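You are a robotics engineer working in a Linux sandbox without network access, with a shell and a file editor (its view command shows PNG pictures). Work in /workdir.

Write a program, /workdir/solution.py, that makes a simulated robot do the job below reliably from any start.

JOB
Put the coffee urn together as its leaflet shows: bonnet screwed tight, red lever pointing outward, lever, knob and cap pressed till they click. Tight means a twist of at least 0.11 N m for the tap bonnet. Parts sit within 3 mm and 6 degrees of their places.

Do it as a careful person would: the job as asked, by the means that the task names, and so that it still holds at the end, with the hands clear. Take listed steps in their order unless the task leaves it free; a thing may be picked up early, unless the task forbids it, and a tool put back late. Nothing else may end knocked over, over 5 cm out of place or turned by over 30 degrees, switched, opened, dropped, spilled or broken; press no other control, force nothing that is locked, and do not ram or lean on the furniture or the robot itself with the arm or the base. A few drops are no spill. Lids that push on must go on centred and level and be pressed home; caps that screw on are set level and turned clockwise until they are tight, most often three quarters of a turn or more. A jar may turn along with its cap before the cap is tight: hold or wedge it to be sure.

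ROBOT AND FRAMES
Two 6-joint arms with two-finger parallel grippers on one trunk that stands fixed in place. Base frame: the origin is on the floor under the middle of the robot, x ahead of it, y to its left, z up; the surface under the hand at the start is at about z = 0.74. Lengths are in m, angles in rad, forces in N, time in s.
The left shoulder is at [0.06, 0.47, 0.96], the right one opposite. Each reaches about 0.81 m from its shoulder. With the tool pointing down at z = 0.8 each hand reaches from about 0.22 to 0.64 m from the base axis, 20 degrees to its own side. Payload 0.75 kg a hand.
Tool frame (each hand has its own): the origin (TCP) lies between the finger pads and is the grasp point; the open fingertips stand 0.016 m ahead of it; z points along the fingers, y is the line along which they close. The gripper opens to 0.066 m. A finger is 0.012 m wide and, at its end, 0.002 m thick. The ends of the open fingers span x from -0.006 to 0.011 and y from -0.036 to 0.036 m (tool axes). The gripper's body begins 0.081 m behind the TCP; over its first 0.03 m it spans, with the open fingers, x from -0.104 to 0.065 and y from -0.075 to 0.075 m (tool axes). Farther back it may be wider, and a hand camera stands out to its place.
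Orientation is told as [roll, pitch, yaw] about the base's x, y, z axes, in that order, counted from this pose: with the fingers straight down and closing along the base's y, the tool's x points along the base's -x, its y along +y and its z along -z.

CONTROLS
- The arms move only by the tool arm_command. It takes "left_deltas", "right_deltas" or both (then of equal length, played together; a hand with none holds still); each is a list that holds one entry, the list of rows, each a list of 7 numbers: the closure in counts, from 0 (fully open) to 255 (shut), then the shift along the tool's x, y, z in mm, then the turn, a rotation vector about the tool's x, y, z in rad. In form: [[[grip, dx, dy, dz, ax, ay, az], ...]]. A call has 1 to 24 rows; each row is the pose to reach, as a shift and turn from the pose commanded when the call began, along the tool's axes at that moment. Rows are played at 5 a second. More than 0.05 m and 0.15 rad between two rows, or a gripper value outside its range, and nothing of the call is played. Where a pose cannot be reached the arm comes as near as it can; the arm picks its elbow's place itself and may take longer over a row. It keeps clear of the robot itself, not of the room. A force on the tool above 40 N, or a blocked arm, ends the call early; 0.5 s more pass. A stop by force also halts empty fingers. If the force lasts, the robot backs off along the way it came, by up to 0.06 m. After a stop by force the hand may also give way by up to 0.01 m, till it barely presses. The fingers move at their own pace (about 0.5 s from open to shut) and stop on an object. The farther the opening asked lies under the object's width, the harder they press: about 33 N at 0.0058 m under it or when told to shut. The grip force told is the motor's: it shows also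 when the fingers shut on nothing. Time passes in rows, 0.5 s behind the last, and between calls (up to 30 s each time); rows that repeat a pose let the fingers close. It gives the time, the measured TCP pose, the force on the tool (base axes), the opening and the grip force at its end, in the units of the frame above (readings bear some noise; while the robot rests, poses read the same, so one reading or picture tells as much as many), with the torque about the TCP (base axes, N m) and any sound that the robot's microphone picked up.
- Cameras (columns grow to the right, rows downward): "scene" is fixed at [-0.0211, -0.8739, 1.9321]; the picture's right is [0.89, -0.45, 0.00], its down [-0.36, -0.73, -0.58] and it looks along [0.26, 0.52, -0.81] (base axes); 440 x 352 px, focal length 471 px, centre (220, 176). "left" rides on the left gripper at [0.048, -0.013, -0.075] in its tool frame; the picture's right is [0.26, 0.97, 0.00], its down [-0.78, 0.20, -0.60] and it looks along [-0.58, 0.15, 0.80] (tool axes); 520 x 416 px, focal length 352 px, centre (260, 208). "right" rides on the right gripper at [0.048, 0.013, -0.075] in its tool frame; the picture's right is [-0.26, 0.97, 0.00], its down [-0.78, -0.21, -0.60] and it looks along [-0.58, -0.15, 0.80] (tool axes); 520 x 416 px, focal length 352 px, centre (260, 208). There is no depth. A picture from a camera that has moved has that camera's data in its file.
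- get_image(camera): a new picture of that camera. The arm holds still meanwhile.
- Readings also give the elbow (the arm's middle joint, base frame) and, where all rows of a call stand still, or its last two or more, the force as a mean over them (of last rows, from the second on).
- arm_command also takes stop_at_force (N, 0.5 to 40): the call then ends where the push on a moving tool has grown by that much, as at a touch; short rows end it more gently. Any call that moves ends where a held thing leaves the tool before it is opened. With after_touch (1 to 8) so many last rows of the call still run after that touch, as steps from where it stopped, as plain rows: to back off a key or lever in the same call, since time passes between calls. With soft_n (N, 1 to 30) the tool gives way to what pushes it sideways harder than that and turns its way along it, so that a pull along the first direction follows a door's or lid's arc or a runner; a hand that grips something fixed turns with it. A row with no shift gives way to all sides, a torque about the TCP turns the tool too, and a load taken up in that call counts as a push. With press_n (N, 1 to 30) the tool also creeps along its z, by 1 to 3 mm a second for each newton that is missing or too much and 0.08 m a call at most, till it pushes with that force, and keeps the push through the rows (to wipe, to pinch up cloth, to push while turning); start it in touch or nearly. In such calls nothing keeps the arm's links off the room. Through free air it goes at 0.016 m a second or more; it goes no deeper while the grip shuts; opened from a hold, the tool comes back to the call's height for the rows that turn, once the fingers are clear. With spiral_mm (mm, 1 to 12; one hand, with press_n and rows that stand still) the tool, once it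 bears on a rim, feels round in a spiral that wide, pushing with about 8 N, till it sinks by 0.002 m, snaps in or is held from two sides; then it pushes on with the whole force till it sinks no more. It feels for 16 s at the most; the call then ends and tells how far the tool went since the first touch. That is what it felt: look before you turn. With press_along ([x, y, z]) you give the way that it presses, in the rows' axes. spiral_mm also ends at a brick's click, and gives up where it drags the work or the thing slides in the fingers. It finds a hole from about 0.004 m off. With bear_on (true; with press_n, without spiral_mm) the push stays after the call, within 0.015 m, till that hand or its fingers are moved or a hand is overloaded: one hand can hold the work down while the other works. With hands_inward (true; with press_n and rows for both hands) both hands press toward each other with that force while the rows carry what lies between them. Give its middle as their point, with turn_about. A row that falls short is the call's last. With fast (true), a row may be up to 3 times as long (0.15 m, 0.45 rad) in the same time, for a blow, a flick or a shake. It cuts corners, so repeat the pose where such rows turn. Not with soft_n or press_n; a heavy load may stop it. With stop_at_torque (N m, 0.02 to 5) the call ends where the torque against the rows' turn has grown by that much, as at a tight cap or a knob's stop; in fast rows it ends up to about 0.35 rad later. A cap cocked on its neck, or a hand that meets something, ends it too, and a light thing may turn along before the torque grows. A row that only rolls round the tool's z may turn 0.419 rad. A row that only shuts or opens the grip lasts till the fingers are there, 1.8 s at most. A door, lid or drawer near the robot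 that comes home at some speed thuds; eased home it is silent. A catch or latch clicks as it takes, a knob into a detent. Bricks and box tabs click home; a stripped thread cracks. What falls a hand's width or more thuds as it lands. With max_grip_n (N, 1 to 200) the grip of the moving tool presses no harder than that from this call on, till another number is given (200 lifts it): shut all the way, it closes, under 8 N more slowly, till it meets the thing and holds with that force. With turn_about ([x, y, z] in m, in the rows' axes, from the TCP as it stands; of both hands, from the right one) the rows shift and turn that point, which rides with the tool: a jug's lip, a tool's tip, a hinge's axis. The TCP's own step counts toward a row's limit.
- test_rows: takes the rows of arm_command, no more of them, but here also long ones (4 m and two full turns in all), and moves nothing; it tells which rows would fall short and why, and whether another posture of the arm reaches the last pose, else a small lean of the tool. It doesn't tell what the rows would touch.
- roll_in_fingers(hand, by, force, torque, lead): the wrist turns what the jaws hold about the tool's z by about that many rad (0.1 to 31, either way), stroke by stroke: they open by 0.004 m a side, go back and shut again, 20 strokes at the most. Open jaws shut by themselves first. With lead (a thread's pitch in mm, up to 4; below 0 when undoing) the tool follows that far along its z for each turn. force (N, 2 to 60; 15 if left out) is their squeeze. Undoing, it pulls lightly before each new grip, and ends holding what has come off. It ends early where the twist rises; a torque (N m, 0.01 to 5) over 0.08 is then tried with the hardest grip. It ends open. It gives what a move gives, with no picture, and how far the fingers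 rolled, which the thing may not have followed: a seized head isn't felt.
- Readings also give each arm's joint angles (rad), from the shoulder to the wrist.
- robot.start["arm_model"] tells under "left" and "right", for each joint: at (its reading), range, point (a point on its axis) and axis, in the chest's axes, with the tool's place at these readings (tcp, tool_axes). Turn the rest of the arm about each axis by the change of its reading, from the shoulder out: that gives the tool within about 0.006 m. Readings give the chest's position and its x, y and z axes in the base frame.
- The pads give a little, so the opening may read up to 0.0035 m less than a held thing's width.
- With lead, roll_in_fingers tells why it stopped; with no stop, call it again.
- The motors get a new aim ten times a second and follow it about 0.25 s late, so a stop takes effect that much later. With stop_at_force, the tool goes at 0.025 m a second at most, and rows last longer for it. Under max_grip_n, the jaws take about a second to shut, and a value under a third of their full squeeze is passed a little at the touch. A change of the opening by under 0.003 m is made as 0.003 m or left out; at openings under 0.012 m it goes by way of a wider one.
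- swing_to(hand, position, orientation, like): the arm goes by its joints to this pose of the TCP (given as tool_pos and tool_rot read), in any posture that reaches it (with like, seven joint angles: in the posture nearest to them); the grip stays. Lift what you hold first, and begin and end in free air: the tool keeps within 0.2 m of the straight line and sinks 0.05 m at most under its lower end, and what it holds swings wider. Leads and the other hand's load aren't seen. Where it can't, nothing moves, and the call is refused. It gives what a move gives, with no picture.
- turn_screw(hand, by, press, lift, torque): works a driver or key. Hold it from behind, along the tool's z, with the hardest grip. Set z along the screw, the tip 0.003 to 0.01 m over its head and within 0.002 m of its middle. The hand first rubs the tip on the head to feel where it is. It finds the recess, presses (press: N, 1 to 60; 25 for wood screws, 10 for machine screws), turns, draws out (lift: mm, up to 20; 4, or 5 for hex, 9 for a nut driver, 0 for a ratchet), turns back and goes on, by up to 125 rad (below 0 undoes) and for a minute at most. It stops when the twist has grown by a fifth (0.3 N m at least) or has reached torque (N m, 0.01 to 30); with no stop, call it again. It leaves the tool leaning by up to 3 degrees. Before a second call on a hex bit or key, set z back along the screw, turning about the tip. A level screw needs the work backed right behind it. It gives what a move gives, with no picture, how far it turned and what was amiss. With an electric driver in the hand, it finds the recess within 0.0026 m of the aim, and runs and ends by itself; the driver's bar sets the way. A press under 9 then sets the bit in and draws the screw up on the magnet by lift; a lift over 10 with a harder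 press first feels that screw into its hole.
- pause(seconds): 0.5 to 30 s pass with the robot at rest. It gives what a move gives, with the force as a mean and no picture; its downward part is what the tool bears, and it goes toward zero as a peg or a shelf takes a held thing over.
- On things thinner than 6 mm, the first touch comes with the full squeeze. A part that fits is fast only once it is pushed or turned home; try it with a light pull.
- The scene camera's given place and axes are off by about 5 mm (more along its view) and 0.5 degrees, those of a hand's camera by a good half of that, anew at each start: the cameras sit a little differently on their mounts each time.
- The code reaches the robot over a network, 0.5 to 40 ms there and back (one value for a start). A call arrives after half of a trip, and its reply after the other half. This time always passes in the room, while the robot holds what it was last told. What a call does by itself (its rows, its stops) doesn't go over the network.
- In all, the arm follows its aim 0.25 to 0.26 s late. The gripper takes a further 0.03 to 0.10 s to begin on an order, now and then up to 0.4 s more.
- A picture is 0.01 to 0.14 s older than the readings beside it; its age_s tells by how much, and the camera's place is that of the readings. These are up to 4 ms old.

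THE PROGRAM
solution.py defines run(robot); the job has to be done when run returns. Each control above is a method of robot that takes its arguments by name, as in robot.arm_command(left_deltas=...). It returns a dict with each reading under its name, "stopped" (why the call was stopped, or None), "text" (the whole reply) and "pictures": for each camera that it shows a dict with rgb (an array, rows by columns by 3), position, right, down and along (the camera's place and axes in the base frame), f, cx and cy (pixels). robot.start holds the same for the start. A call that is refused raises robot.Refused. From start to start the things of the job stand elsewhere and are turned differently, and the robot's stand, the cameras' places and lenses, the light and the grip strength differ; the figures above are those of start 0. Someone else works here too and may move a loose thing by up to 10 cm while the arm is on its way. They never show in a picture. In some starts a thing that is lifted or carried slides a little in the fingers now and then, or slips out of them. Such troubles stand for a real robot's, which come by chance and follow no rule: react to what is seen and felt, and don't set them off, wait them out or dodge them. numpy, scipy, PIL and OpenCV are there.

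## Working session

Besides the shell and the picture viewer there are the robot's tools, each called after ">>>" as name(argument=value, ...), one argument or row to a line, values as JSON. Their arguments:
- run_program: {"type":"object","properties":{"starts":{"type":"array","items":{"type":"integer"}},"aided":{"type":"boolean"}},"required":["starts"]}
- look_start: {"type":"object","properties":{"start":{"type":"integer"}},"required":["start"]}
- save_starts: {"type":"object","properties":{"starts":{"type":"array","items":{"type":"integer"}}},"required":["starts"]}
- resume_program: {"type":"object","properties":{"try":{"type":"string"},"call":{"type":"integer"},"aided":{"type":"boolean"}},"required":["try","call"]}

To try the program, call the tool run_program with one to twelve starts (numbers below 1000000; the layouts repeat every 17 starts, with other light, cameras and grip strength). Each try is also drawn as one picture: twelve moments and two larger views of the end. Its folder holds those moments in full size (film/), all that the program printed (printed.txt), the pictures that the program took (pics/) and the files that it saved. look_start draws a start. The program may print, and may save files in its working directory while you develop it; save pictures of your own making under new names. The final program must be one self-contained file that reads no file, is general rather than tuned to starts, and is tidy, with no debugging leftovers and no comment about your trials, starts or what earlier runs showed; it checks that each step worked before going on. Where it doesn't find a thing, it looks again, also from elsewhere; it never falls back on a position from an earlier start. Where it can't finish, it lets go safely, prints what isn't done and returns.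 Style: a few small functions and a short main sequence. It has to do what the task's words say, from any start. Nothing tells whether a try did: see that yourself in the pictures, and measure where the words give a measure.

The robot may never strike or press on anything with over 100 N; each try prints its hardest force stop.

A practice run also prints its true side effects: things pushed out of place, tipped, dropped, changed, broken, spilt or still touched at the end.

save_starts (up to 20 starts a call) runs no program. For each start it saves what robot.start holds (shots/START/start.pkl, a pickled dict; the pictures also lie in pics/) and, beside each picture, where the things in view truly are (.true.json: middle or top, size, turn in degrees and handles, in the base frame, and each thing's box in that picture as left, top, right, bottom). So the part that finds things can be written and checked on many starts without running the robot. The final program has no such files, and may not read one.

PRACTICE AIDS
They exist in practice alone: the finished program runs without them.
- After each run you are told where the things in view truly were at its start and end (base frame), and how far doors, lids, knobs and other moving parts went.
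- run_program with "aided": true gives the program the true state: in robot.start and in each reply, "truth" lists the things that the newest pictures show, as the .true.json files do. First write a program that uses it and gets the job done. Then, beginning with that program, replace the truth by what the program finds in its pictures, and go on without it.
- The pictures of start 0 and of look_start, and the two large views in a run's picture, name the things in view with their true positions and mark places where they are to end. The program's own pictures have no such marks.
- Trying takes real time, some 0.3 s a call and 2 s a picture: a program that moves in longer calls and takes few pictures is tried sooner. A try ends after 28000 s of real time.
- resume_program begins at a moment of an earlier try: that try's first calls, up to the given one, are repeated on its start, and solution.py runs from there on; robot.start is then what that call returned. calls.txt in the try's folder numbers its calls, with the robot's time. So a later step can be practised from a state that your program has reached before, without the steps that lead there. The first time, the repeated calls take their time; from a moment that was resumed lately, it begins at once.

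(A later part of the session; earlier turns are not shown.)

```bash
cd /workdir; cat src/d_arm.py src/e_plan.py
```

```text
# --------------------------------------------------------------------- arm

class Arm:
    """One arm with its gripper and camera. Poses are those of the real tool, in the base frame."""

    def __init__(self, robot, name):
        self.robot, self.name, self.side = robot, name, 1 if name == "left" else -1
        self.zero, self.shift, self.mount = np.zeros(6), np.zeros(3), nominal_mount(self.side)
        self.table_colour = None
        self.grip, self.trim = 0, np.zeros(6)
        self.held = self.in_hand = self.taken_from = None
        self.clicked = self.steadying = False
        self.take(robot.start)
        self.aim, self.aim_is_exact = self.order(self.q), False

    def take(self, reply):
        turn = Rotation.from_euler("xyz", reply[f"{self.name}_tool_rot"]).as_matrix()
        read = Pose(reply[f"{self.name}_tool_pos"], turn @ FINGERS_DOWN)
        self.q = inverse(self.side, read, np.delete(reply[f"{self.name}_joint angles"], 2))
        self.width, self.reply = reply[f"{self.name}_gripper_width"], reply
        self.clicked |= any(word in reply["text"] for word in ("snap", "click"))
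        if self.held:
            self.held.pose = self.pose @ self.in_hand

    @property
    def pose(self):
        return self.pose_at(self.q)

    def pose_at(self, q):
        return forward(self.side, q + self.zero) + self.shift

    def joints(self, pose, like=np.zeros(6)):
        return inverse(self.side, pose + -self.shift, like) - self.zero

    def look(self):
        return View(self, self.robot.get_image(camera=self.name)["pictures"][self.name])

    def order(self, q, travel=0.0, wrench=np.zeros(6)):
        """The aim that brings the soft joints to q after this travel, while the tool exerts the wrench."""
        sag, friction = sag_and_friction(self.side, q)
        bending = jacobian(self.side, q).T @ wrench / JOINT_STIFFNESS
        return q - sag + friction * np.clip(travel / 0.001, -1, 1) + bending + self.trim

    def play(self, aims, **options):
        """Sends the joint aims as rows, with more rows put in where they lie far apart."""
        poses = [forward(self.side, self.aim)]
        for aim in aims:
            poses += line(poses[-1], forward(self.side, aim), 0.04, 0.13)
        for first in range(0, len(poses) - 1, 24):
            rows = [Pose().twist_to(poses[first].inv() @ pose) / [MM, MM, MM, 1, 1, 1] for pose in poses[first + 1:first + 25]]
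            self.take(self.robot.arm_command(**{f"{self.name}_deltas": [[[self.grip, *row.tolist()] for row in rows]]}, **options))
            if self.reply["stopped"] or "short by" in self.reply["text"]:
                self.aim, self.aim_is_exact = self.order(self.q), False
                return
        self.aim = aims[-1]

    def check(self):
        stopped = self.reply["stopped"] or ""
        if self.held and (self.width < 0.003 or "left the tool" in stopped):
            name, self.held = self.held.name, None
            raise Trouble(f"the {name} slipped out of the fingers")
        if stopped:
            raise Trouble(f"the {self.name} arm was stopped: {stopped}")

    def ease(self):
        """Stops pushing."""
        self.play([(self.aim + self.order(self.q)) / 2, self.order(self.q)])

    def glide(self, *goals):
        """Moves the tool in straight lines and leaves the joints at ease."""
        poses, q, aims = [self.pose], self.q, []
        for goal in goals:
            poses += line(poses[-1], goal, 0.02, 0.1)
        for pose in poses[1:]:
            before, q = q, self.joints(pose, q)
            aims.append(self.order(q, q - before))
        self.play(aims + aims[-1:] * 2 + [self.order(q)])
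        self.check()
        return self.q - q

    def settle(self, goal, tolerance=0.0008):
        """Moves through free air until the readings agree with the goal."""
        for _ in range(4):
            self.trim = np.clip(self.trim - 0.25 * self.glide(goal), -0.005, 0.005)
            error = self.pose.twist_to(goal)
            if norm(error[:3] * [1, 1, 0.6]) < tolerance and norm(error[3:]) < 0.012:
                break

    def jump(self, aim):
        """Sends the arm to its aim by the joints. Unlike rows, this does not count from the last command."""
        pose = forward(self.side, aim)
        angles = Rotation.from_matrix(pose.R @ FINGERS_DOWN).as_euler("xyz")
        with contextlib.suppress(self.robot.Refused):
            self.take(self.robot.swing_to(hand=self.name, position=pose.p.tolist(), orientation=angles.tolist(),
                                          like=np.insert(aim, 2, 0).tolist()))
            self.aim_is_exact = not self.reply["stopped"]
            self.aim = aim if self.aim_is_exact else self.order(self.q)
            self.check()

    def swing(self, q):
        """Goes to q with all joints moving evenly: in gentle rows, unless the wrist has to pass through its straight position."""
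        self.trim *= 0.5
        aim = self.order(q, q - self.q)
        if min(q[4] * np.sign(self.q[4]), abs(self.q[4])) < 0.3:
            self.jump(aim)
        elif not self.aim_is_exact:
            self.jump(self.order(self.q))
        if self.aim is not aim:
            rows = 3 + int(max(np.abs(aim - self.aim).max() / 0.08, norm(self.pose_at(q).p - self.pose.p) / 0.028))
            self.play(self.aim + np.outer(np.sin(np.linspace(0, np.pi / 2, rows)[1:])**2, aim - self.aim))
            self.check()
        if np.abs(self.q - q).max() > 0.1:
            self.jump(aim)
        if np.abs(self.q - q).max() > 0.1:
            raise Trouble(f"the {self.name} arm did not get where it should")

    def open(self, width=0.066):
        grip = int(np.clip(255 * (1 - width / 0.066), 0, 255))
        if grip != self.grip:
            self.grip = grip
            self.play([self.order(self.q)])

    def close(self, force):
        self.grip, aim = 255, self.order(self.q)
        for _ in range(6):
            self.play([aim] * 4, max_grip_n=force)
            if self.reply[f"{self.name}_grasp_force"] > 0.6 * min(force, 20):
                break


def line(start, end, step, turn):
    """Evenly spaced poses after start, up to end."""
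    twist = start.twist_to(end)
    count = 1 + int(max(norm(twist[:3]) / step, norm(twist[3:]) / turn))
    return [start.nudged(twist * k / count) for k in range(1, count + 1)]


# ---------------------------------------------------------------- planning

@dataclass
class Fit:
    """How a part is held and where it goes. Lengths in mm, heights above the table, forces in N."""
    site: tuple       # place of its axis on the urn
    guides: tuple     # the pieces whose outline shows that place
    arrive: float     # height of its underside as it comes in
    entry: float      # ... as it begins to engage
    seat: float       # ... when it is home
    hold: float       # height of the fingertips on the part
    width: float      # its width there
    squeeze: float
    drop: float = 0   # how far it may slide home by itself
    press: float = 5  # the hardest push while it is held
    search: float = 2.2  # how far around its place it is tried when it catches
    reach: float = 3  # how far level fingers would reach past its axis
    offset: float = 0  # where it is gripped lengthwise, the middle of the grip
    keyed: bool = False

    def at(self, height):
        return Pose(np.r_[self.site, height] * MM)


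FITS = {
    "plunger": Fit(TAP, ("tap",), 105, 71, 46, 44, 6.8, 25),
    "spring": Fit(TAP, ("plunger", "tap"), 140, 111, 75.5, 6.5, 12.4, 8, drop=6),
    "bonnet": Fit(TAP, ("plunger", "tap"), 137, 111, 64, 14, 36.6, 20, drop=6, reach=11),
    "lever": Fit(TAP, ("plunger", "bonnet"), 140, 111, 99, 7, 18, 40, press=26, keyed=True),
    "seal": Fit(GAUGE, ("gauge",), 90, 58.3, 46, 19, 20, 6, press=25),
    "tube": Fit(GAUGE, ("seal", "gauge"), 100, 72.5, 46, 78, 12, 25, press=7),
    "cap": Fit(GAUGE, ("tube", "seal"), 195, 168, 156, 6.5, 20, 35, press=12),
    "pump": Fit(POT, ("pot",), 192, 46, 38, 129, 12, 30, search=4.5),
    "basket": Fit(POT, ("pump",), 208, 184, 108, 33, 19.6, 40, drop=10),
    "spreader": Fit(POT, ("pump", "basket"), 208, 184, 156, 10, 23.4, 30, drop=3),
    "lid": Fit(POT, ("pot", "pump", "spreader"), 205, 176, 167.7, 30, 40, 40, search=3.5),
    "knob": Fit(POT, ("lid",), 230, 205.5, 197, 16.5, 36, 40, press=22),
}
CLICKING = ("lever", "cap", "knob")
REVERSIBLE = ("spring", "seal", "tube")
HANDLE = np.array([70.5, -59.1, 155.5]) * MM
TILTS = np.radians([*range(-165, -60, 15), *range(-60, 61, 10), *range(75, 181, 15)])
HEADINGS = np.radians(np.arange(0, 360, 15))
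FINGERTIP = np.array([0.0025, 0, 0.016])
SCREW_STROKE = 0.45
TIGHT = 0.11


def box_surface(low, high):
    points = np.array(list(itertools.product(*(np.linspace(a, b, 2 + (b - a) // 15) for a, b in zip(low, high)))))
    return points[((points == low) | (points == high)).any(1)] * MM


HOUSING = np.vstack([box_surface((-25, -77, -100), (25, 77, -77)), box_surface((40, -30, -95), (68, 30, -72)),
                     box_surface((-108, -30, -140), (-25, 30, -88))])
FINGER = np.vstack([np.linspace(tip, root, 9) for tip, root in [
    ((-2, 0, 16), (-25, 3, -55)), ((7.5, 0, 16), (28, 3, -55)), ((-2, 2, 16), (-25, 25, -55)),
    ((7.5, 2, 16), (28, 25, -55)), ((2.5, 2, 16), (2, 25, -55))]] + [box_surface((-30, 3, -72), (36, 28, -55)) / MM]) * MM


class Obstacles:
    """The table, the robot's platform, the leaflet's side of the table and some bodies."""

    def __init__(self, bodies):
        self.solids = [(solid, frame) for body in bodies for _, solid, frame in body.solids(SHAPES, FITTINGS)]
        self.centres = np.reshape([frame.p for _, frame in self.solids], (-1, 3))
        self.reach = np.array([solid.radius + solid.top * np.sin(frame.lean) for solid, frame in self.solids]) + 0.06
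        self.tops = np.array([frame.p[2] + solid.top + solid.radius * np.sin(frame.lean) for solid, frame in self.solids]) + 0.06

    def distance(self, points, slim_count=0):
        """So many of the first points may reach into hollow things."""
        (x, y, z), slim = points.T, np.arange(len(points)) < slim_count
        platform = np.maximum(x - 0.172, z - 0.818)
        columns = np.maximum(np.hypot(x - 0.06, np.abs(y) - 0.47) - 0.08, z - 0.99)
        leaflet = np.max([0.66 + 0.6 * (z - TABLE) - x, np.abs(y) - 0.38, z - 1.01], 0)
        gaps = np.min([z - TABLE, platform, columns, leaflet], 0)
        near = (np.hypot(x - self.centres[:, :1], y - self.centres[:, 1:2]) < self.reach[:, None]) & (z < self.tops[:, None])
        for k in np.flatnonzero(near.any(1)):
            solid, frame = self.solids[k]
            gaps[near[k]] = np.minimum(gaps[near[k]], solid.distance(frame.into(points[near[k]]), slim[near[k]]))
        return gaps

    def gaps(self, arm, q, width, load=np.zeros((0, 3)), reaching_in=False):
        """Distances of points on the hand, its load and the forearm, with how far each lies behind the fingertips."""
        tool, elbow = arm.pose_at(q), links(arm.side, q)[2][2]
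        finger = FINGER + [0, width / 2, 0]
        hand = np.r_[finger, finger * [1, -1, 1], HOUSING, load]
        wrist = tool.p - 0.2 * tool.axis
        limbs = np.r_[np.linspace(tool.p - 0.12 * tool.axis, wrist, 4), np.linspace(wrist, elbow, 9)]
        gaps = self.distance(np.r_[tool.out(hand), limbs], 2 * len(finger) * reaching_in)
        gaps[len(hand):] -= 0.04
        return gaps, np.r_[0.016 - hand[:, 2], [0.1] * len(limbs)]

    def room(self, arm, q, width):
        """The hand's clearance as a multiple of what it needs."""
        gaps, behind = self.gaps(arm, q, width, reaching_in=True)
        return (gaps / np.clip(0.0012 + 0.06 * behind, 0, 0.006)).min()


def grasp_on(fit, heading, tilt):
    """The tool's pose in the frame of the part that it holds. Leaning fingers reach a little past its axis."""
    tips = [fit.offset, 0, fit.hold] + fit.reach * np.sin(tilt) * rot_z(heading)[:, 0]
    return hand_pose(tips * MM, heading, tilt) @ Pose(-FINGERTIP)


def stand_off(hand, share=1.0):
    return hand + share * (0.02 * UP - 0.045 * hand.axis)


def opening(fit):
    return (fit.width + 16) * MM


def strain(arm, poses, width, obstacles):
    """A cost for working at these poses: endless where the arm cannot reach them or would touch something."""
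    first, angles = arm.joints(poses[0]), []
    for pose in poses:
        angles.append(arm.joints(pose, first))
        if joint_room(angles[-1]) < 0 or angles[-1][4] * first[4] < 0 or np.abs(angles[-1] - first).max() > 1.1:
            return np.inf
    room = np.inf
    for q in angles:
        room = min(room, obstacles.room(arm, q, width))
        if room < 1:
            return np.inf
    return 1.5 * np.exp(-min(map(joint_room, angles)) / 0.12) + 4 / room**3 + 0.25 * first[3]**2 + 0.04 * first[5]**2


def lifting(hand):
    return [stand_off(hand, 0.5), stand_off(hand), hand + 0.04 * UP]


def strain_tables(arms, fit, pose, bodies, passes=lifting):
    """For each arm, the strain of each tilt and heading for a part at this pose; passes(hand) lists where else the hand has to go."""
    tables = {arm: np.full((len(TILTS), len(HEADINGS)), np.inf) for arm in arms}
    obstacles, others = Obstacles(bodies), Obstacles([body for body in bodies if body.pose is not pose])
    for (i, tilt), (j, heading), arm in itertools.product(enumerate(TILTS), enumerate(HEADINGS), arms):
        hand = pose @ grasp_on(fit, heading, tilt)
        possible = hand.axis[2] < -0.4 and abs(fit.offset * np.cos(heading)) < 1
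        cost = strain(arm, [hand, *passes(hand)], opening(fit), obstacles) if possible else np.inf
        if cost < np.inf:
            closing = min(others.room(arm, arm.joints(hand), (fit.width + play) * MM) for play in (0, 8))
            slant = np.arctan2(-hand.R[2, 0], -hand.R[2, 2])
            tables[arm][i, j] = cost + 0.8 * (slant - 0.2)**2 + (1 / closing**3 if closing > 1 else np.inf)
    return tables


@dataclass
class Route:
    """One arm's way of taking a part and of holding it over its goal, where it is turned by `turn`."""
    cost: float
    arm: Arm
    fit: Fit
    grasp: Pose
    turn: float
    spot: Pose = None


def best_route(fit, takes, puts):
    routes = []
    for arm in takes:
        total = takes[arm][:, :, None] + puts[arm][:, None, :] + np.where(np.eye(len(HEADINGS)), 0, np.inf if fit.keyed else 0)
        i, j, k = np.unravel_index(total.argmin(), total.shape)
        routes.append(Route(total.min(), arm, fit, grasp_on(fit, HEADINGS[j], TILTS[i]), HEADINGS[k] - HEADINGS[j]))
    return min(routes, key=lambda route: route.cost)


def ground(bodies, low, high, step):
    """A grid of places on the table and on the trays among these bodies."""
    x, y = np.mgrid[low[0]:high[0]:step, low[1]:high[1]:step].reshape(2, -1)
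    places = np.c_[x, y, np.full(len(x), TABLE)]
    for tray in (body for body in bodies if "tray" in body.name):
        places[outside_tray(tray.pose, places) < -0.005, 2] += 0.004
    return places


def free_spots(part, urn, bodies):
    """Places with room for the part and free air above it, those in front of the urn first."""
    solid, obstacles = SHAPES[part.name][0], Obstacles([body for body in bodies if body is not part])
    reach = max(0.045, solid.radius + 0.012, part.fallen * (solid.top / 2 + 0.02))
    column = np.array([rot_z(angle)[:, 0] * radius + height * UP for angle in HEADINGS
                       for radius in np.linspace(0.01, reach, 7) for height in (0.006, 0.05, 0.11, 0.15)])
    spots = []
    for spot in sorted(ground(bodies, (0.26, -0.5), (0.55, 0.5), 0.02), key=lambda spot: norm(spot - urn.pose.p + [0.22, 0, 0])):
        if all(norm(spot - other) > 0.07 for other in spots) and obstacles.distance(spot + column).min() > 0.002:
            spots.append(spot)
            yield spot


def resting(name, R):
    """A part in this attitude on a flat surface, the middle of its axis over the origin."""
    middle = R[:, 2] * SHAPES[name][0].top / 2
    return Pose([-middle[0], -middle[1], -Body(name, Pose(R=R)).outline()[:, 2].min()], R)


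def attitudes(name, kind, yaws=HEADINGS):
    """The ways in which a part may rest standing, lying or inverted."""
    if name == "lever":
        leans = {"standing": [(0.26, 0), (0, 0)], "lying": [(np.pi / 2, 1.51), (np.pi / 2, -1.51)], "inverted": [(3.08, 0)]}[kind]
    elif kind == "lying":
        leans = [({"plunger": 1.45, "pump": 1.71}.get(name, np.pi / 2), 0)]
    elif kind == "standing" or name in ("bonnet", "cap", "knob"):
        leans, yaws = [(np.pi * (kind == "inverted"), 0)], yaws[:1]
    else:
        leans = []
    return [resting(name, rot_z(yaw) @ rot_y(lean) @ rot_z(spin)) for lean, spin in leans for yaw in yaws]


def handling(part):
    """How a part is held to be moved about or turned over on the table."""
    fit, top = FITS[part.name], SHAPES[part.name][0].top / MM
    if part.name == "lever" and part.fallen:
        return replace(fit, hold=13, width=50, squeeze=20, reach=1.5, offset=16)
    hold = top - 9 if part.pose.lean > 2.4 else max(fit.hold, min(13.5, top - 4.5))
    return replace(fit, hold=hold, reach=1.5 if part.fallen else fit.reach)


def routes_for(arms, part, urn, bodies):
    """The direct route to the urn and, where that is awkward, routes to spots from which a better one leads there."""
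    name, rest = part.name, [body for body in bodies if body is not part]
    fit, moving = replace(FITS[name], reach=handling(part).reach), handling(part)

    def fitting(hand):
        axis = (urn.pose @ fit.at(0)).p
        strokes = [hand.turned(angle, axis) for angle in (-SCREW_STROKE, SCREW_STROKE) if name == "bonnet"]
        return [stand_off(hand), hand + UP * (fit.arrive - fit.seat - fit.drop) * MM, *strokes]

    def tables(grip, pose):
        return strain_tables(arms, grip, pose, [*rest, Body(name, pose)])

    def relay(spot, there, onward):
        route = best_route(moving, takes, there)
        return replace(route, cost=route.cost + 1 + onward, spot=spot)

    puts = strain_tables(arms, fit, urn.pose @ fit.at(fit.seat + fit.drop), rest, fitting)
    routes = [best_route(fit, tables(fit, part.pose), puts)]
    routes[0].cost += 4 * (part.fallen and name != "tube")
    if routes[0].cost < 3:
        return routes
    takes = tables(moving, part.pose)
    for spot in itertools.islice(free_spots(part, urn, bodies), 4):
        goals = [(puts, 0)] if name == "tube" else []
        uprights = attitudes(name, "standing", [urn.pose.yaw])[:1] if name != "tube" else []
        for pose in [Pose(R=rot_z(yaw)) for yaw in HEADINGS[::3]] if moving.offset else uprights:
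            onward = 3 if moving.offset else best_route(fit, tables(fit, pose + spot), puts).cost
            goals.append((tables(moving, pose + spot), onward))
            routes.append(relay(pose + spot, *goals[-1]))
        for pose in attitudes(name, "lying", HEADINGS[::3]) if part.fallen and min(route.cost for route in routes) > 7 else ():
            there = tables(moving, pose + spot)
            routes.append(relay(pose + spot, there, 2 + min(best_route(moving, there, goal).cost + onward for goal, onward in goals)))
        for pose in attitudes(name, "inverted", HEADINGS[::3]) if part.pose.lean > 2.4 else ():
            routes.append(relay(pose + spot, tables(moving, pose + spot), 15))
    return routes


def plan(arms, part, urn, bodies):
    """The best route for a part. One that lies and is alike at both ends may be taken either way up."""
    poses, options = [part.pose], []
    if part.name in REVERSIBLE and part.fallen:
        poses.append(part.pose @ Pose(UP * SHAPES[part.name][0].top, rot_y(np.pi)))
    for pose in poses:
        part.pose = pose if FITS[part.name].keyed else Pose(pose.p, rot_z(bearing(pose.axis)) @ rot_y(pose.lean))
        options += [(route, part.pose) for route in routes_for(arms, part, urn, bodies)]
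    route, part.pose = min(options, key=lambda option: option[0].cost)
    if route.cost == np.inf:
        raise Trouble(f"there is no way to take the {part.name}")
    return route


def raised(arm, q, rise):
    """The joint angles that hold the hand higher up and, where that is out of reach, nearer to the shoulder."""
    pose = arm.pose_at(q) + rise * UP
    while joint_room(arm.joints(pose, q)) < 0 and norm(pose.p[:2] - shoulder(arm.side)[:2]) > 0.45:
        pose += 0.01 * unit(shoulder(arm.side) - pose.p) * [1, 1, 0]
    return np.clip(arm.joints(pose, q), JOINT_LOW, JOINT_HIGH)


def way_to(arm, end, obstacles):
    """Joint waypoints from where the arm is to the end that keep the hand and its load well clear."""
    load = arm.pose.into(arm.held.outline()) if arm.held else np.zeros((0, 3))

    def gap(q):
        return obstacles.gaps(arm, q, arm.width, load)[0].min()

    ends, ways = np.array([[gap(arm.q)], [gap(end)]]), []
    for rises in sorted(itertools.product((0, 0.06, 0.13, 0.2), repeat=2), key=sum):
        way = [arm.q, *(raised(arm, q, rise) for q, rise in zip((arm.q, end), rises) if rise), end]
        path = np.vstack([np.linspace(a, b, 2 + int(np.abs((b - a) * [2, 2, 1.5, 1, 1, 0.5]).max() / 0.06)) for a, b in zip(way, way[1:])])
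        places = np.array([arm.pose_at(q).p for q in path])
        gaps, away = np.array([gap(q) for q in path]), norm(places - places[[0, -1], None])
        if (gaps > np.minimum((ends - 0.004 + 0.04 * away).min(0), 0.01)).all():
            ways.append(((np.minimum((ends + 0.25 * away).min(0), 0.03) - gaps).max(), way[1:]))
            if ways[-1][0] < 0.002:
                break
    if not ways:
        raise Trouble(f"the {arm.name} arm has no clear way")
    return min(ways, key=lambda entry: entry[0])[1]
```

```bash
cd /workdir; cat src/f_find.py src/g_cell.py
```

```text
# ----------------------------------------------------------------- finding

STEEL, BLACK = (-0.1, 0.06, 0.08), (-1.3, 0.1, 0.06)
RED, RUST, CLEAR = (-1.0, 0.06, 1.1), (-1.3, -0.24, 0.83), (-0.1, 0.1, -0.02)
# Points of each part (mm) with the tints that show there. The parts are looked for in this order.
MARKS = {
    "lid": {(0, 0, 30): (-2.2, 0.22, 0.02), (0, 50, 15): STEEL, (0, -50, 15): STEEL},
    "basket": {(0, 30, 25): STEEL, (0, -30, 25): STEEL},
    "spreader": {(0, 35, 3): STEEL, (0, -35, 3): STEEL},
    "pump": {(0, 0, 5): STEEL},
    "lever": {(0, 0, 14): RED, (32, 0, 14): RED},
    "seal": {(0, 0, 6): RUST, (0, 0, 20): RUST},
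    "bonnet": {(0, 0, 14): BLACK},
    "plunger": {(0, 0, 14): STEEL, (0, 0, 52): BLACK},
    "cap": {(0, 0, 9): STEEL},
    "spring": {(0, 0, 8): (-0.7, 0.12, 0.06)},
    "knob": {(0, 0, 15): CLEAR},
    "tube": {(0, 0, 70): (-0.3, 0.14, -0.03)},
}
GRID = 0.0025


class Search:
    """Looks for parts in a set of views. What has been found hides its pixels from later searches."""

    def __init__(self, views, trays, known=()):
        self.views, self.trays = views, trays
        self.tints = [cv2.blur(view.tints(), (4, 4)) for view in views]
        self.edges = [self.edge_maps(view) for view in views]
        self.open = [view.clear.copy() for view in views]
        self.known = list(trays)
        for body in known:
            self.explain(body)

    @staticmethod
    def edge_maps(view):
        """For eight directions, how clearly an edge runs near each pixel."""
        pixels = np.dstack(np.meshgrid(np.arange(view.rgb.shape[1]), np.arange(view.rgb.shape[0])))
        strengths = [view.edge_strength(pixels, rot_z(k * np.pi / 8)[:2, 0]) for k in range(8)]
        return np.array([cv2.dilate((s / (s + 4)).astype(np.float32), np.ones((3, 3))) for s in strengths])

    def explain(self, body):
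        self.known.append(body)
        for view, mask in zip(self.views, self.open):
            for name, solid, frame in body.solids(SHAPES):
                points = frame.out(solid.outline(frame.into(view.camera.p), 0.005)[:, :3])
                if name != "tube" and view.camera.into(points)[:, 2].min() > 0.02:
                    for part in np.array_split(view.pixels(points[np.argsort(points[:, 2])]), 2 if name == "pump" else 1):
                        cv2.fillConvexPoly(mask, cv2.convexHull(part.round().astype(np.int32)), 0)

    def colour_match(self, marks, attitude, places):
        """For each view and place: whether the marks are in view, and how well their colours agree."""
        points = places[:, None] + attitude.out(np.array(list(marks)) * MM)
        wanted = np.array(list(marks.values()))
        leeway = [0.6, 0.08, 0.035] + np.abs(wanted[:, 2:]) * [0, 0.1, 0.2]
        shown, match = [], []
        for view, tints, mask in zip(self.views, self.tints, self.open):
            pixels = view.pixels(points)
            shown.append(sample(mask, pixels).all((1, 2)))
            match.append(np.exp(-0.3 * (((sample(tints, pixels) - wanted) / leeway)**2).sum(2)).mean(1))
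        return np.array(shown), np.array(match)

    def edge_match(self, body, shifts):
        """For each view and each small shift of the body: how much of its outline is in view, and how well it shows."""
        shown, match = np.zeros((2, len(self.views), len(shifts)))
        for k, (view, maps, mask) in enumerate(zip(self.views, self.edges, self.open)):
            points, tangents = body.edges(view, gap=5)
            pixels, normals = view.normals(points, tangents)
            if view.shows(pixels).any():
                some = slice(None, None, 1 + len(points) // 80)
                u, v = np.clip(view.pixels(points[some] + shifts[:, None]).round().astype(int), 0, np.array(mask.shape[::-1]) - 1).T
                direction = np.round(bearing(normals[some].T) / np.pi * 8).astype(int)[:, None] % 8
                shown[k], match[k] = mask[v, u].mean(0), (mask[v, u] * maps[direction, v, u]).sum(0) / (mask[v, u].sum(0) + 3)
        return shown, match

    def best(self, body, attitudes, places, marks=None):
        """The score and pose of the likeliest place and attitude for the body."""
        trials = []
        for attitude in attitudes:
            colour = np.ones(len(places))
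            if marks:
                colour = pooled(*self.colour_match(marks, attitude, places))
            for tile in tiles(places, colour > 0.35):
                trials.append((colour[tile].max(), attitude, places[tile], colour[tile]))
        scores = [(0.0, None)]
        for _, attitude, spots, colour in sorted(trials, key=lambda trial: -trial[0])[:150]:
            body.pose = attitude + spots.mean(0)
            score = pooled(*self.edge_match(body, spots - spots.mean(0))) * np.sqrt(colour)
            scores.append((score.max(), attitude + spots[score.argmax()]))
        return max(scores, key=lambda entry: entry[0])

    def part(self, name, low, high, kinds):
        body, propped = Body(name, Pose()), UP * (0.008 if name == "spreader" else 0)
        poses = [pose + propped for kind in kinds for pose in attitudes(name, kind)]
        score, body.pose = self.best(body, poses, ground(self.trays, low, high, GRID), MARKS[name])
        return score, body

    def urn(self, pieces, low, high):
        pot = Body("pot", Pose())
        score, pose = self.best(pot, [Pose()], ground([], low, high, GRID)[::2])
        urn = Body("urn", pose, pieces)
        turns = [Pose(R=rot_z(yaw)) for yaw in np.radians(np.arange(120, 240, 1.5))]
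        second, urn.pose = self.best(urn.only(("tap", "gauge")), turns, pose.p[None])
        return min(score, second), urn


def pooled(shown, match):
    """The mean over the views that show a place, with a little doubt where these are few."""
    return (shown * match).sum(0) / (shown.sum(0) + 0.4)


def tiles(places, chosen):
    """The indices of the chosen places, in groups that lie close together."""
    index = np.flatnonzero(chosen)
    keys = (places[index, :2] // 0.05) @ [1, 1000]
    return [index[keys == key] for key in np.unique(keys)]


# ------------------------------------------------------------------- scene

PARKED = (0.27, 0.42, 1.08, -0.8, 0.5)
SURVEY = [(0.28, 0.20, 1.03, -0.3, -0.4), (0.50, 0.22, 1.03, 1.4, -0.4), (0.36, 0.25, 1.02, 0.9, 0.2), (0.43, 0.46, 1.01, 0.3, -0.4),
          (0.52, 0.39, 1.02, -1.1, -0.4), (0.25, 0.52, 1.02, -1.5, -0.4), (0.33, 0.28, 1.02, -0.9, 0.15)]
HALVES = {"right": ((0.18, -0.66), (0.72, 0.06)), "left": ((0.18, -0.06), (0.72, 0.66))}
LEFT_TRAY_PARTS = ("lid", "spreader", "knob")
TUBE_HOLDER = np.array([35, -85, 4]) * MM


def station(arm, x, y, z, heading=0.0, tilt=0.0):
    """A pose given for the left arm, mirrored for the right one."""
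    return hand_pose((x, arm.side * y, z), arm.side * heading, tilt)


class Cell:
    """The two arms and what is known about the things on the table."""

    def __init__(self, robot):
        self.arms = [Arm(robot, "right"), Arm(robot, "left")]
        self.bodies = {}
        self.pieces = {piece: Pose() for piece in ("pot", "handles", "tap", "gauge")}
        self.surveys = 0
        self.job = None  # the part that is on its way to the urn or has not passed its check there yet
        self.put_aside = None  # the part that was last put down for another try

    @property
    def urn(self):
        return self.bodies["urn"]

    @property
    def things(self):
        return list(self.bodies.values())

    def other(self, arm):
        return self.arms[arm is self.arms[0]]

    def obstacles(self, arm):
        return Obstacles([body for body in self.things if body is not arm.held])

    def travel(self, arm, goal, posture):
        """Takes the hand to its goal, in a posture like the one in which it is going to work."""
        other, end = self.other(arm), arm.joints(goal, posture)
        if not (arm.steadying or other.steadying):
            self.park(other)
            if norm((goal.p - self.urn.pose.p)[:2]) < 0.22 < norm((arm.pose.p - self.urn.pose.p)[:2]):
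                self.go(arm, raised(arm, end, np.clip(1.02 - goal.p[2], 0.02, 0.1)))
                self.watch(other)
        self.go(arm, end)

    def go(self, arm, end):
        for q in way_to(arm, end, self.obstacles(arm)):
            arm.swing(q)

    def park(self, arm):
        goal = station(arm, *PARKED)
        if norm(arm.pose.p - goal.p) > 0.03:
            self.go(arm, arm.joints(goal))

    def watch(self, arm):
        """Makes sure, with the parked hand's camera, that the urn still stands in its place."""
        arm.open()
        urn = self.urn.only(self.pieces)
        guesses = [(urn.pose, spread(sideways, 4 * MM, 0.01, 0.05), handicap) for sideways, handicap in ((6 * MM, 0), (40 * MM, 0.1))]
        refit_among(urn, [arm.look()], [], guesses)
        if norm(urn.pose.p - self.urn.pose.p) > 0.028:
            raise Trouble("the urn has been moved")

    def reachable(self, arm, pose, posture):
        q = arm.joints(pose, posture)
        return joint_room(q) > 0 and np.abs(q - posture).max() < 1.2 and self.obstacles(arm).room(arm, q, arm.width) > 1.5


def survey(arm, offset):
    """Looks over the arm's half of the table and calibrates the arm on the way. Returns the views and the tray."""
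    views = []
    arm.open()
    for x, y, z, heading, tilt in SURVEY:
        arm.swing(arm.joints(station(arm, x, y, z, heading + offset, tilt)))
        views.append(arm.look())
    arm.swing(arm.joints(station(arm, *PARKED)))
    calibrate_mount(arm, views)
    calibrate_colour(arm, views)
    for view in views:
        view.place()
        view.mask_fingers()
    return views, Body(f"{arm.name} tray", calibrate_arm(arm, views))


def find_part(name, searches, holder):
    """Looks where the part belongs first. Another place or a lying part has to match clearly better."""
    near, far = ("left", "right") if name in LEFT_TRAY_PARTS else ("right", "left")
    standing, fallen = ["standing"], ["lying", "inverted"]
    places = [(near, *HALVES[near], standing, 0), (near, *HALVES[near], fallen, 0.08),
              (far, *HALVES[far], standing, 0.08), (far, *HALVES[far], fallen, 0.1)]
    if name == "tube":
        places.insert(0, (near, holder - 0.003, holder + 0.003, standing, -0.2))
    best = 0.12, None
    for side, low, high, kinds, handicap in places:
        if best[0] < 0.4:
            score, body = searches[side].part(name, low, high, kinds)
            best = max(best, (score - handicap, body), key=lambda entry: entry[0])
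    return best[1]


def find_things(cell, views, trays):
    """Finds the urn and the parts that are not yet on it."""
    everywhere = views["right"] + views["left"]
    score, urn = Search(everywhere, trays).urn(cell.pieces, (0.33, -0.25), (0.68, 0.25))
    if score < 0.2:
        raise Trouble("the urn is not in view")
    cell.bodies = {body.name: body for body in (*trays, urn)}
    searches = {side: Search(views[side], trays, [urn]) for side in views}
    for name in MARKS:
        part = None if name in cell.pieces else find_part(name, searches, trays[0].pose.out(TUBE_HOLDER))
        if part:
            cell.bodies[name] = part
            for search in searches.values():
                search.explain(part)
    for part in cell.things[3:]:
        close = sorted(everywhere, key=lambda view: norm(view.camera.p - part.pose.p) + (not view.shows(view.pixels(part.pose.p))))
        locate(part, close[:3], cell.things, 2 * MM)


def locate(part, views, others, leeway):
    """Refits a loose part. Unless it looks clearly askew, it is taken to rest as it was thought to."""
    turn = 0.1 if part.name == "lever" or part.fallen else 0.01
    steady = spread(leeway, 0.5 * leeway, 0.1 if part.name == "lever" else 0.01, turn)
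    refit_among(part, views, others, [(part.pose, steady, 0), (part.pose, spread(leeway, 0.7 * leeway, 0.1, turn), 0.05)])


def take_stock(cell):
    """Surveys the whole table, each time from somewhat other angles."""
    offset, views, trays = 0.25 * np.sin(2 * cell.surveys), {}, []
    cell.surveys += 1
    for arm in cell.arms:
        views[arm.name], tray = survey(arm, offset)
        trays.append(tray)
    find_things(cell, views, trays)
```

```bash
cd /workdir; cat src/h_moves.py; cat src/j_main.py
```

```text
# ------------------------------------------------------------------- moves

FAINT, PLAIN = 0.28, 0.42  # outlines that show this well may be, or surely are, the thing sought


def aside(cell, arm, hand, posture):
    """Hand poses to both sides of this one, as far as the arm can take them."""
    poses = []
    for sign in (1, -1):
        tries = [hand + sign * sideways * hand.R[:, 1] for sideways in (0.03, 0.02, 0.01)]
        poses.append(next((pose for pose in tries if cell.reachable(arm, pose, posture)), hand))
    return poses


def clarity(body, views, others):
    """How well the body shows, with allowance for the faint outline of glass."""
    return match(body, views, others) * {"knob": 1.6, "tube": 1.2}.get(body.name, 1)


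def expect(body, views, others, least=FAINT):
    if clarity(body, views, others) < least:
        raise Trouble(f"the {body.name} is not where it was")


def vantage(cell, arms, point, distance):
    """The handiest arm and hand pose whose camera sees the point from this distance, between the fingertips."""
    obstacles, found = Obstacles(cell.things), []
    for arm, heading, tilt in itertools.product(arms, HEADINGS, (0, 0.3)):
        hand = hand_pose(point, heading, tilt) @ Pose(-arm.mount.out(distance * np.array([0, -0.15, 1])))
        sight = np.linspace((hand @ arm.mount).p, point, 12)[:-3]
        found.append((strain(arm, [hand], 0.066, obstacles) + 3 * (obstacles.distance(sight).min() < 0), arm, hand))
    cost, arm, hand = min(found, key=lambda entry: entry[0])
    if cost == np.inf:
        raise Trouble("no camera gets near enough")
    return arm, hand


def look_around(cell, arm, hand, posture):
    """Two views, from both sides of this pose."""
    arm.open()
    first, second = aside(cell, arm, hand, posture)
    cell.travel(arm, first, posture)
    view = arm.look()
    arm.glide(second)
    return [view, arm.look()]


def examine(cell, part):
    """Looks closely at a loose part to tell which way up it rests. Returns how well it shows."""
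    top = SHAPES[part.name][0].top
    middle = part.pose.out(UP * top / 2)
    arm, hand = vantage(cell, cell.arms, middle, 0.15 + 0.8 * top)
    views = look_around(cell, arm, hand, arm.joints(hand))
    spot, doubt = ground(cell.things, middle, middle + 0.001, 1)[0], spread(5 * MM, 2.5 * MM, 0.06, 0.12)
    guesses = [(pose + spot, doubt, 0) for kind in ("standing", "lying", "inverted") for pose in attitudes(part.name, kind)]
    refit_among(part, views, cell.things, [(part.pose, doubt, 0), *guesses], convincing=1)
    return clarity(part, views, cell.things)


def grip(arm, part, fit):
    arm.close(fit.squeeze)
    if not (0.6 if part.name in ("seal", "spring") else 0.85) * fit.width - 2 < arm.width / MM < fit.width + 3:
        arm.open(opening(fit))
        raise Trouble(f"the fingers missed the {part.name}")
    arm.held, arm.in_hand, arm.taken_from, arm.clicked = part, arm.pose.inv() @ part.pose, part.pose, False
    arm.in_hand.p[1] -= arm.in_hand.out(np.array([fit.offset, 0, fit.hold]) * MM)[1]


def release(arm, width):
    arm.held = None
    arm.open(width)
    arm.glide(stand_off(arm.pose))


def pick(cell, part, route):
    """Looks at the part from two places on the way down, grips it and lifts it."""
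    arm, views = route.arm, []

    def look(leeway, least):
        views.append(arm.look())
        locate(part, views, cell.things, leeway)
        expect(part, views[-1:], cell.things, least)
        return part.pose @ route.grasp

    arm.open(opening(route.fit))
    above, posture = stand_off(part.pose @ route.grasp), arm.joints(part.pose @ route.grasp)
    cell.travel(arm, max(aside(cell, arm, above, posture), key=lambda pose: norm(pose.p - above.p)), posture)
    hand = look(3 * MM, FAINT)
    arm.glide(stand_off(hand, 0.9), stand_off(hand, 0.3))
    arm.settle(look(1.5 * MM, 0.65 * FAINT), 0.0012)
    grip(arm, part, route.fit)
    arm.glide(arm.pose + 0.04 * UP)


def check_hold(arm, view, others=()):
    """Finds how the held part sits between the fingers, where it may have slid or swung."""
    part, tool = arm.held, arm.pose
    if part.name == "spring":  # its coils give no clear outline between the fingers
        return
    across, closing, along = tool.R.T
    swing = np.r_[np.cross(closing, part.pose.p - tool.out(FINGERTIP - [0, 0, 0.004])), closing]
    narrow = spread(0.4 * MM, MM, 0.005, 0.05) + scatter(0.015 * swing, np.r_[MM * closing, 0, 0, 0])
    wide = narrow + scatter(0.08 * swing, np.r_[3 * MM * across, 0, 0, 0], np.r_[3 * MM * along, 0, 0, 0])
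    if part.name == "seal":
        part.pinch = closing @ part.pose.R * np.sqrt(max(0, 0.95 - arm.width / (FITS["seal"].width * MM)))
    refit_among(part, [view], others, [(part.pose, narrow, 0), (part.pose, wide, 0.05)])
    arm.in_hand, part.pinch = tool.inv() @ part.pose, np.zeros(3)


def scatter(*twists):
    return sum(np.outer(twist, twist) for twist in twists)


def lower(arm, goal, step=0.003):
    """Lowers the hand toward its goal until something stops it."""
    heights = [arm.pose.p[2] - goal.p[2]]
    while heights[-1] > 0.001 and (len(heights) < 3 or heights[-3] - heights[-1] > 0.5 * step):
        arm.glide(goal + max(heights[-1] - step, 0) * UP)
        heights.append(arm.pose.p[2] - goal.p[2])


def push(arm, goal, force):
    """Bears down with this force at the fingertips, keeping the hand above its goal."""
    hand = goal + max(arm.pose.p[2] - goal.p[2] - 0.0015, 0) * UP
    q = arm.joints(hand, arm.q)
    aim = arm.order(q, arm.joints(hand + -0.003 * UP, q) - q, np.r_[force, np.cross(hand.R @ FINGERTIP, force)])
    arm.play([(arm.aim + aim) / 2, aim, aim])


def drive(arm, goal, most, brace=np.zeros(3)):
    """Pushes toward the goal, harder while nothing gives, until a click or the force `most`. Hard pushes lean along `brace`."""
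    force, correction = 2.0, np.zeros(3)
    for _ in range(40):
        if arm.clicked or arm.reply["stopped"] or arm.pose.p[2] < goal.p[2] + 0.001 or norm((arm.pose.p - goal.p)[:2]) > 0.007:
            break
        before = arm.pose.p[2]
        push(arm, goal + correction, -force * UP + 0.45 * max(force - 8, 0) * brace)
        gained = (before - arm.pose.p[2]) / MM
        if force >= most and gained < 0.7:
            break
        force = np.clip(force + max(3 - 1.5 * gained, -3), 0, most)
        correction = 0.7 * correction + 0.5 * (goal.p - arm.pose.p) * [1, 1, 0]
    arm.ease()


def set_down(cell, arm, rest):
    """Puts the held part on the table in this pose."""
    cell.travel(arm, (rest + 0.04 * UP) @ arm.in_hand.inv(), arm.joints(rest @ arm.in_hand.inv()))
    check_hold(arm, arm.look())
    arm.settle((rest + 0.006 * UP) @ arm.in_hand.inv())
    lower(arm, (rest + -0.004 * UP) @ arm.in_hand.inv())
    arm.ease()
    arm.held.pose = rest + (arm.held.pose.p - rest.p) * [1, 1, 0]
    release(arm, arm.width + 0.017)


def set_aside(cell, arm):
    """Puts the held part on the handiest free spot, the same way up as it was taken."""
    part, obstacles = arm.held, cell.obstacles(arm)
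    arm.glide(arm.pose_at(raised(arm, arm.q, max(0.02, TABLE + FITS[part.name].arrive * MM - part.pose.p[2]))))

    def cost(rest):
        hand = rest @ arm.in_hand.inv() + 0.003 * UP
        return strain(arm, [hand, *lifting(hand)], arm.width + 0.017, obstacles)

    poses = [resting(part.name, rot_z(yaw) @ arm.taken_from.R) for yaw in HEADINGS]
    rests = [pose + spot for spot in itertools.islice(free_spots(part, cell.urn, cell.things), 12) for pose in poses]
    if not rests or cost(min(rests, key=cost)) == np.inf:
        raise Trouble(f"there is no place for the {part.name}")
    set_down(cell, arm, min(rests, key=cost))
    cell.job, cell.put_aside = None, part


def scout(cell, arm, hand, posture, guides, parts=()):
    """Measures the urn and some of its pieces from a little behind this pose of the hand. Returns these pieces, the rest and the views."""
    urn = cell.urn
    arm.open()
    hand = next((pose for pose in (stand_off(hand, share) for share in (1, 1.4, 1.9, 2.5)) if cell.reachable(arm, pose, posture)), None)
    if hand is None:
        raise Trouble(f"the {arm.name} arm cannot look at the urn")
    views = look_around(cell, arm, hand, posture)
    urn.covariance = spread(4.5 * MM, 2.5 * MM, 0.003, 0.015)
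    refit(urn, views, parts)
    expect(urn, views, parts)
    site, rest = urn.only(guides), urn.only(set(urn.pieces) - set(guides))
    site.covariance = spread(2.5 * MM, 2 * MM, 0.0005, 0.0005)
    refit(site, views, [rest, *parts])
    return site, rest, views


def fingertips_on(cell, arm, point):
    """The handiest pose for bearing down on a point with the fingertips, if there is one."""
    obstacles = cell.obstacles(arm)

    def cost(hand):
        stretched = np.exp((JOINT_LOW[2] - arm.joints(hand)[2]) / 0.3)
        return strain(arm, [hand + 0.004 * UP, stand_off(hand)], 0.016, obstacles) + 2 * (hand.lean - np.pi)**2 + 5 * stretched

    hands = [hand_pose(point, heading, tilt) @ Pose((-0.007, 0, -0.016)) for heading in HEADINGS for tilt in np.arange(0.15, 1, 0.15)]
    hand = min(hands, key=cost)
    return hand if cost(hand) < np.inf else None


@contextlib.contextmanager
def steadied(cell, arm):
    """Keeps the urn from tipping: this hand bears on the handle opposite the gauge. Gives the force that the gauge can then take."""
    urn, before = cell.urn, cell.urn.pose
    hand = fingertips_on(cell, arm, before.out(HANDLE))
    if hand is None:
        yield 19
        return
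    arm.steadying = True
    try:
        scout(cell, arm, hand, arm.joints(hand), ("pot",))
        hand = urn.pose @ before.inv() @ hand
        arm.open(0.016)
        arm.glide(hand + 0.008 * UP)
        lower(arm, hand + -0.008 * UP)
        for force in (5, 10):
            push(arm, hand + -0.008 * UP, -force * UP)
        yield 30
    finally:
        urn.pose, arm.steadying = before, False
        arm.ease()
        arm.glide(arm.pose + 0.01 * UP, stand_off(arm.pose))
        cell.park(arm)


# -------------------------------------------------------------------- main

def clear_hands(cell):
    """Puts down what is still held and takes both arms out of the way."""
    for arm in cell.arms:
        arm.ease()
        if arm.held:
            set_aside(cell, arm)
        elif arm.pose.p[2] < TABLE + 0.25:
            arm.glide(stand_off(arm.pose))
    for arm in cell.arms:
        cell.park(arm)


def let_go(arm):
    """The last resort for a part that cannot be put aside: the hand lowers it where it is."""
    with contextlib.suppress(Trouble, arm.robot.Refused):
        lower(arm, arm.pose + (TABLE - arm.held.pose.p[2]) * UP)
    if arm.held:
        release(arm, arm.width + 0.017)


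def run(robot):
    cell, todo, troubles = Cell(robot), list(FITS), 0
    stocked = False
    while todo and troubles < 8:
        try:
            if not stocked:
                clear_hands(cell)
                take_stock(cell)
                stocked = True
            fit_part(cell, todo[0], again=troubles > 0)
            todo.pop(0)
            troubles = 0
        except (Trouble, robot.Refused) as trouble:
            print(f"{todo[0]}: {trouble}")
            stocked, troubles = False, troubles + 1
    try:
        clear_hands(cell)
    except (Trouble, robot.Refused) as trouble:
        print(trouble)
        for arm in cell.arms:
            if arm.held:
                let_go(arm)
    print(f"Not done: {', '.join(todo)}." if todo else "The urn is assembled.")
```

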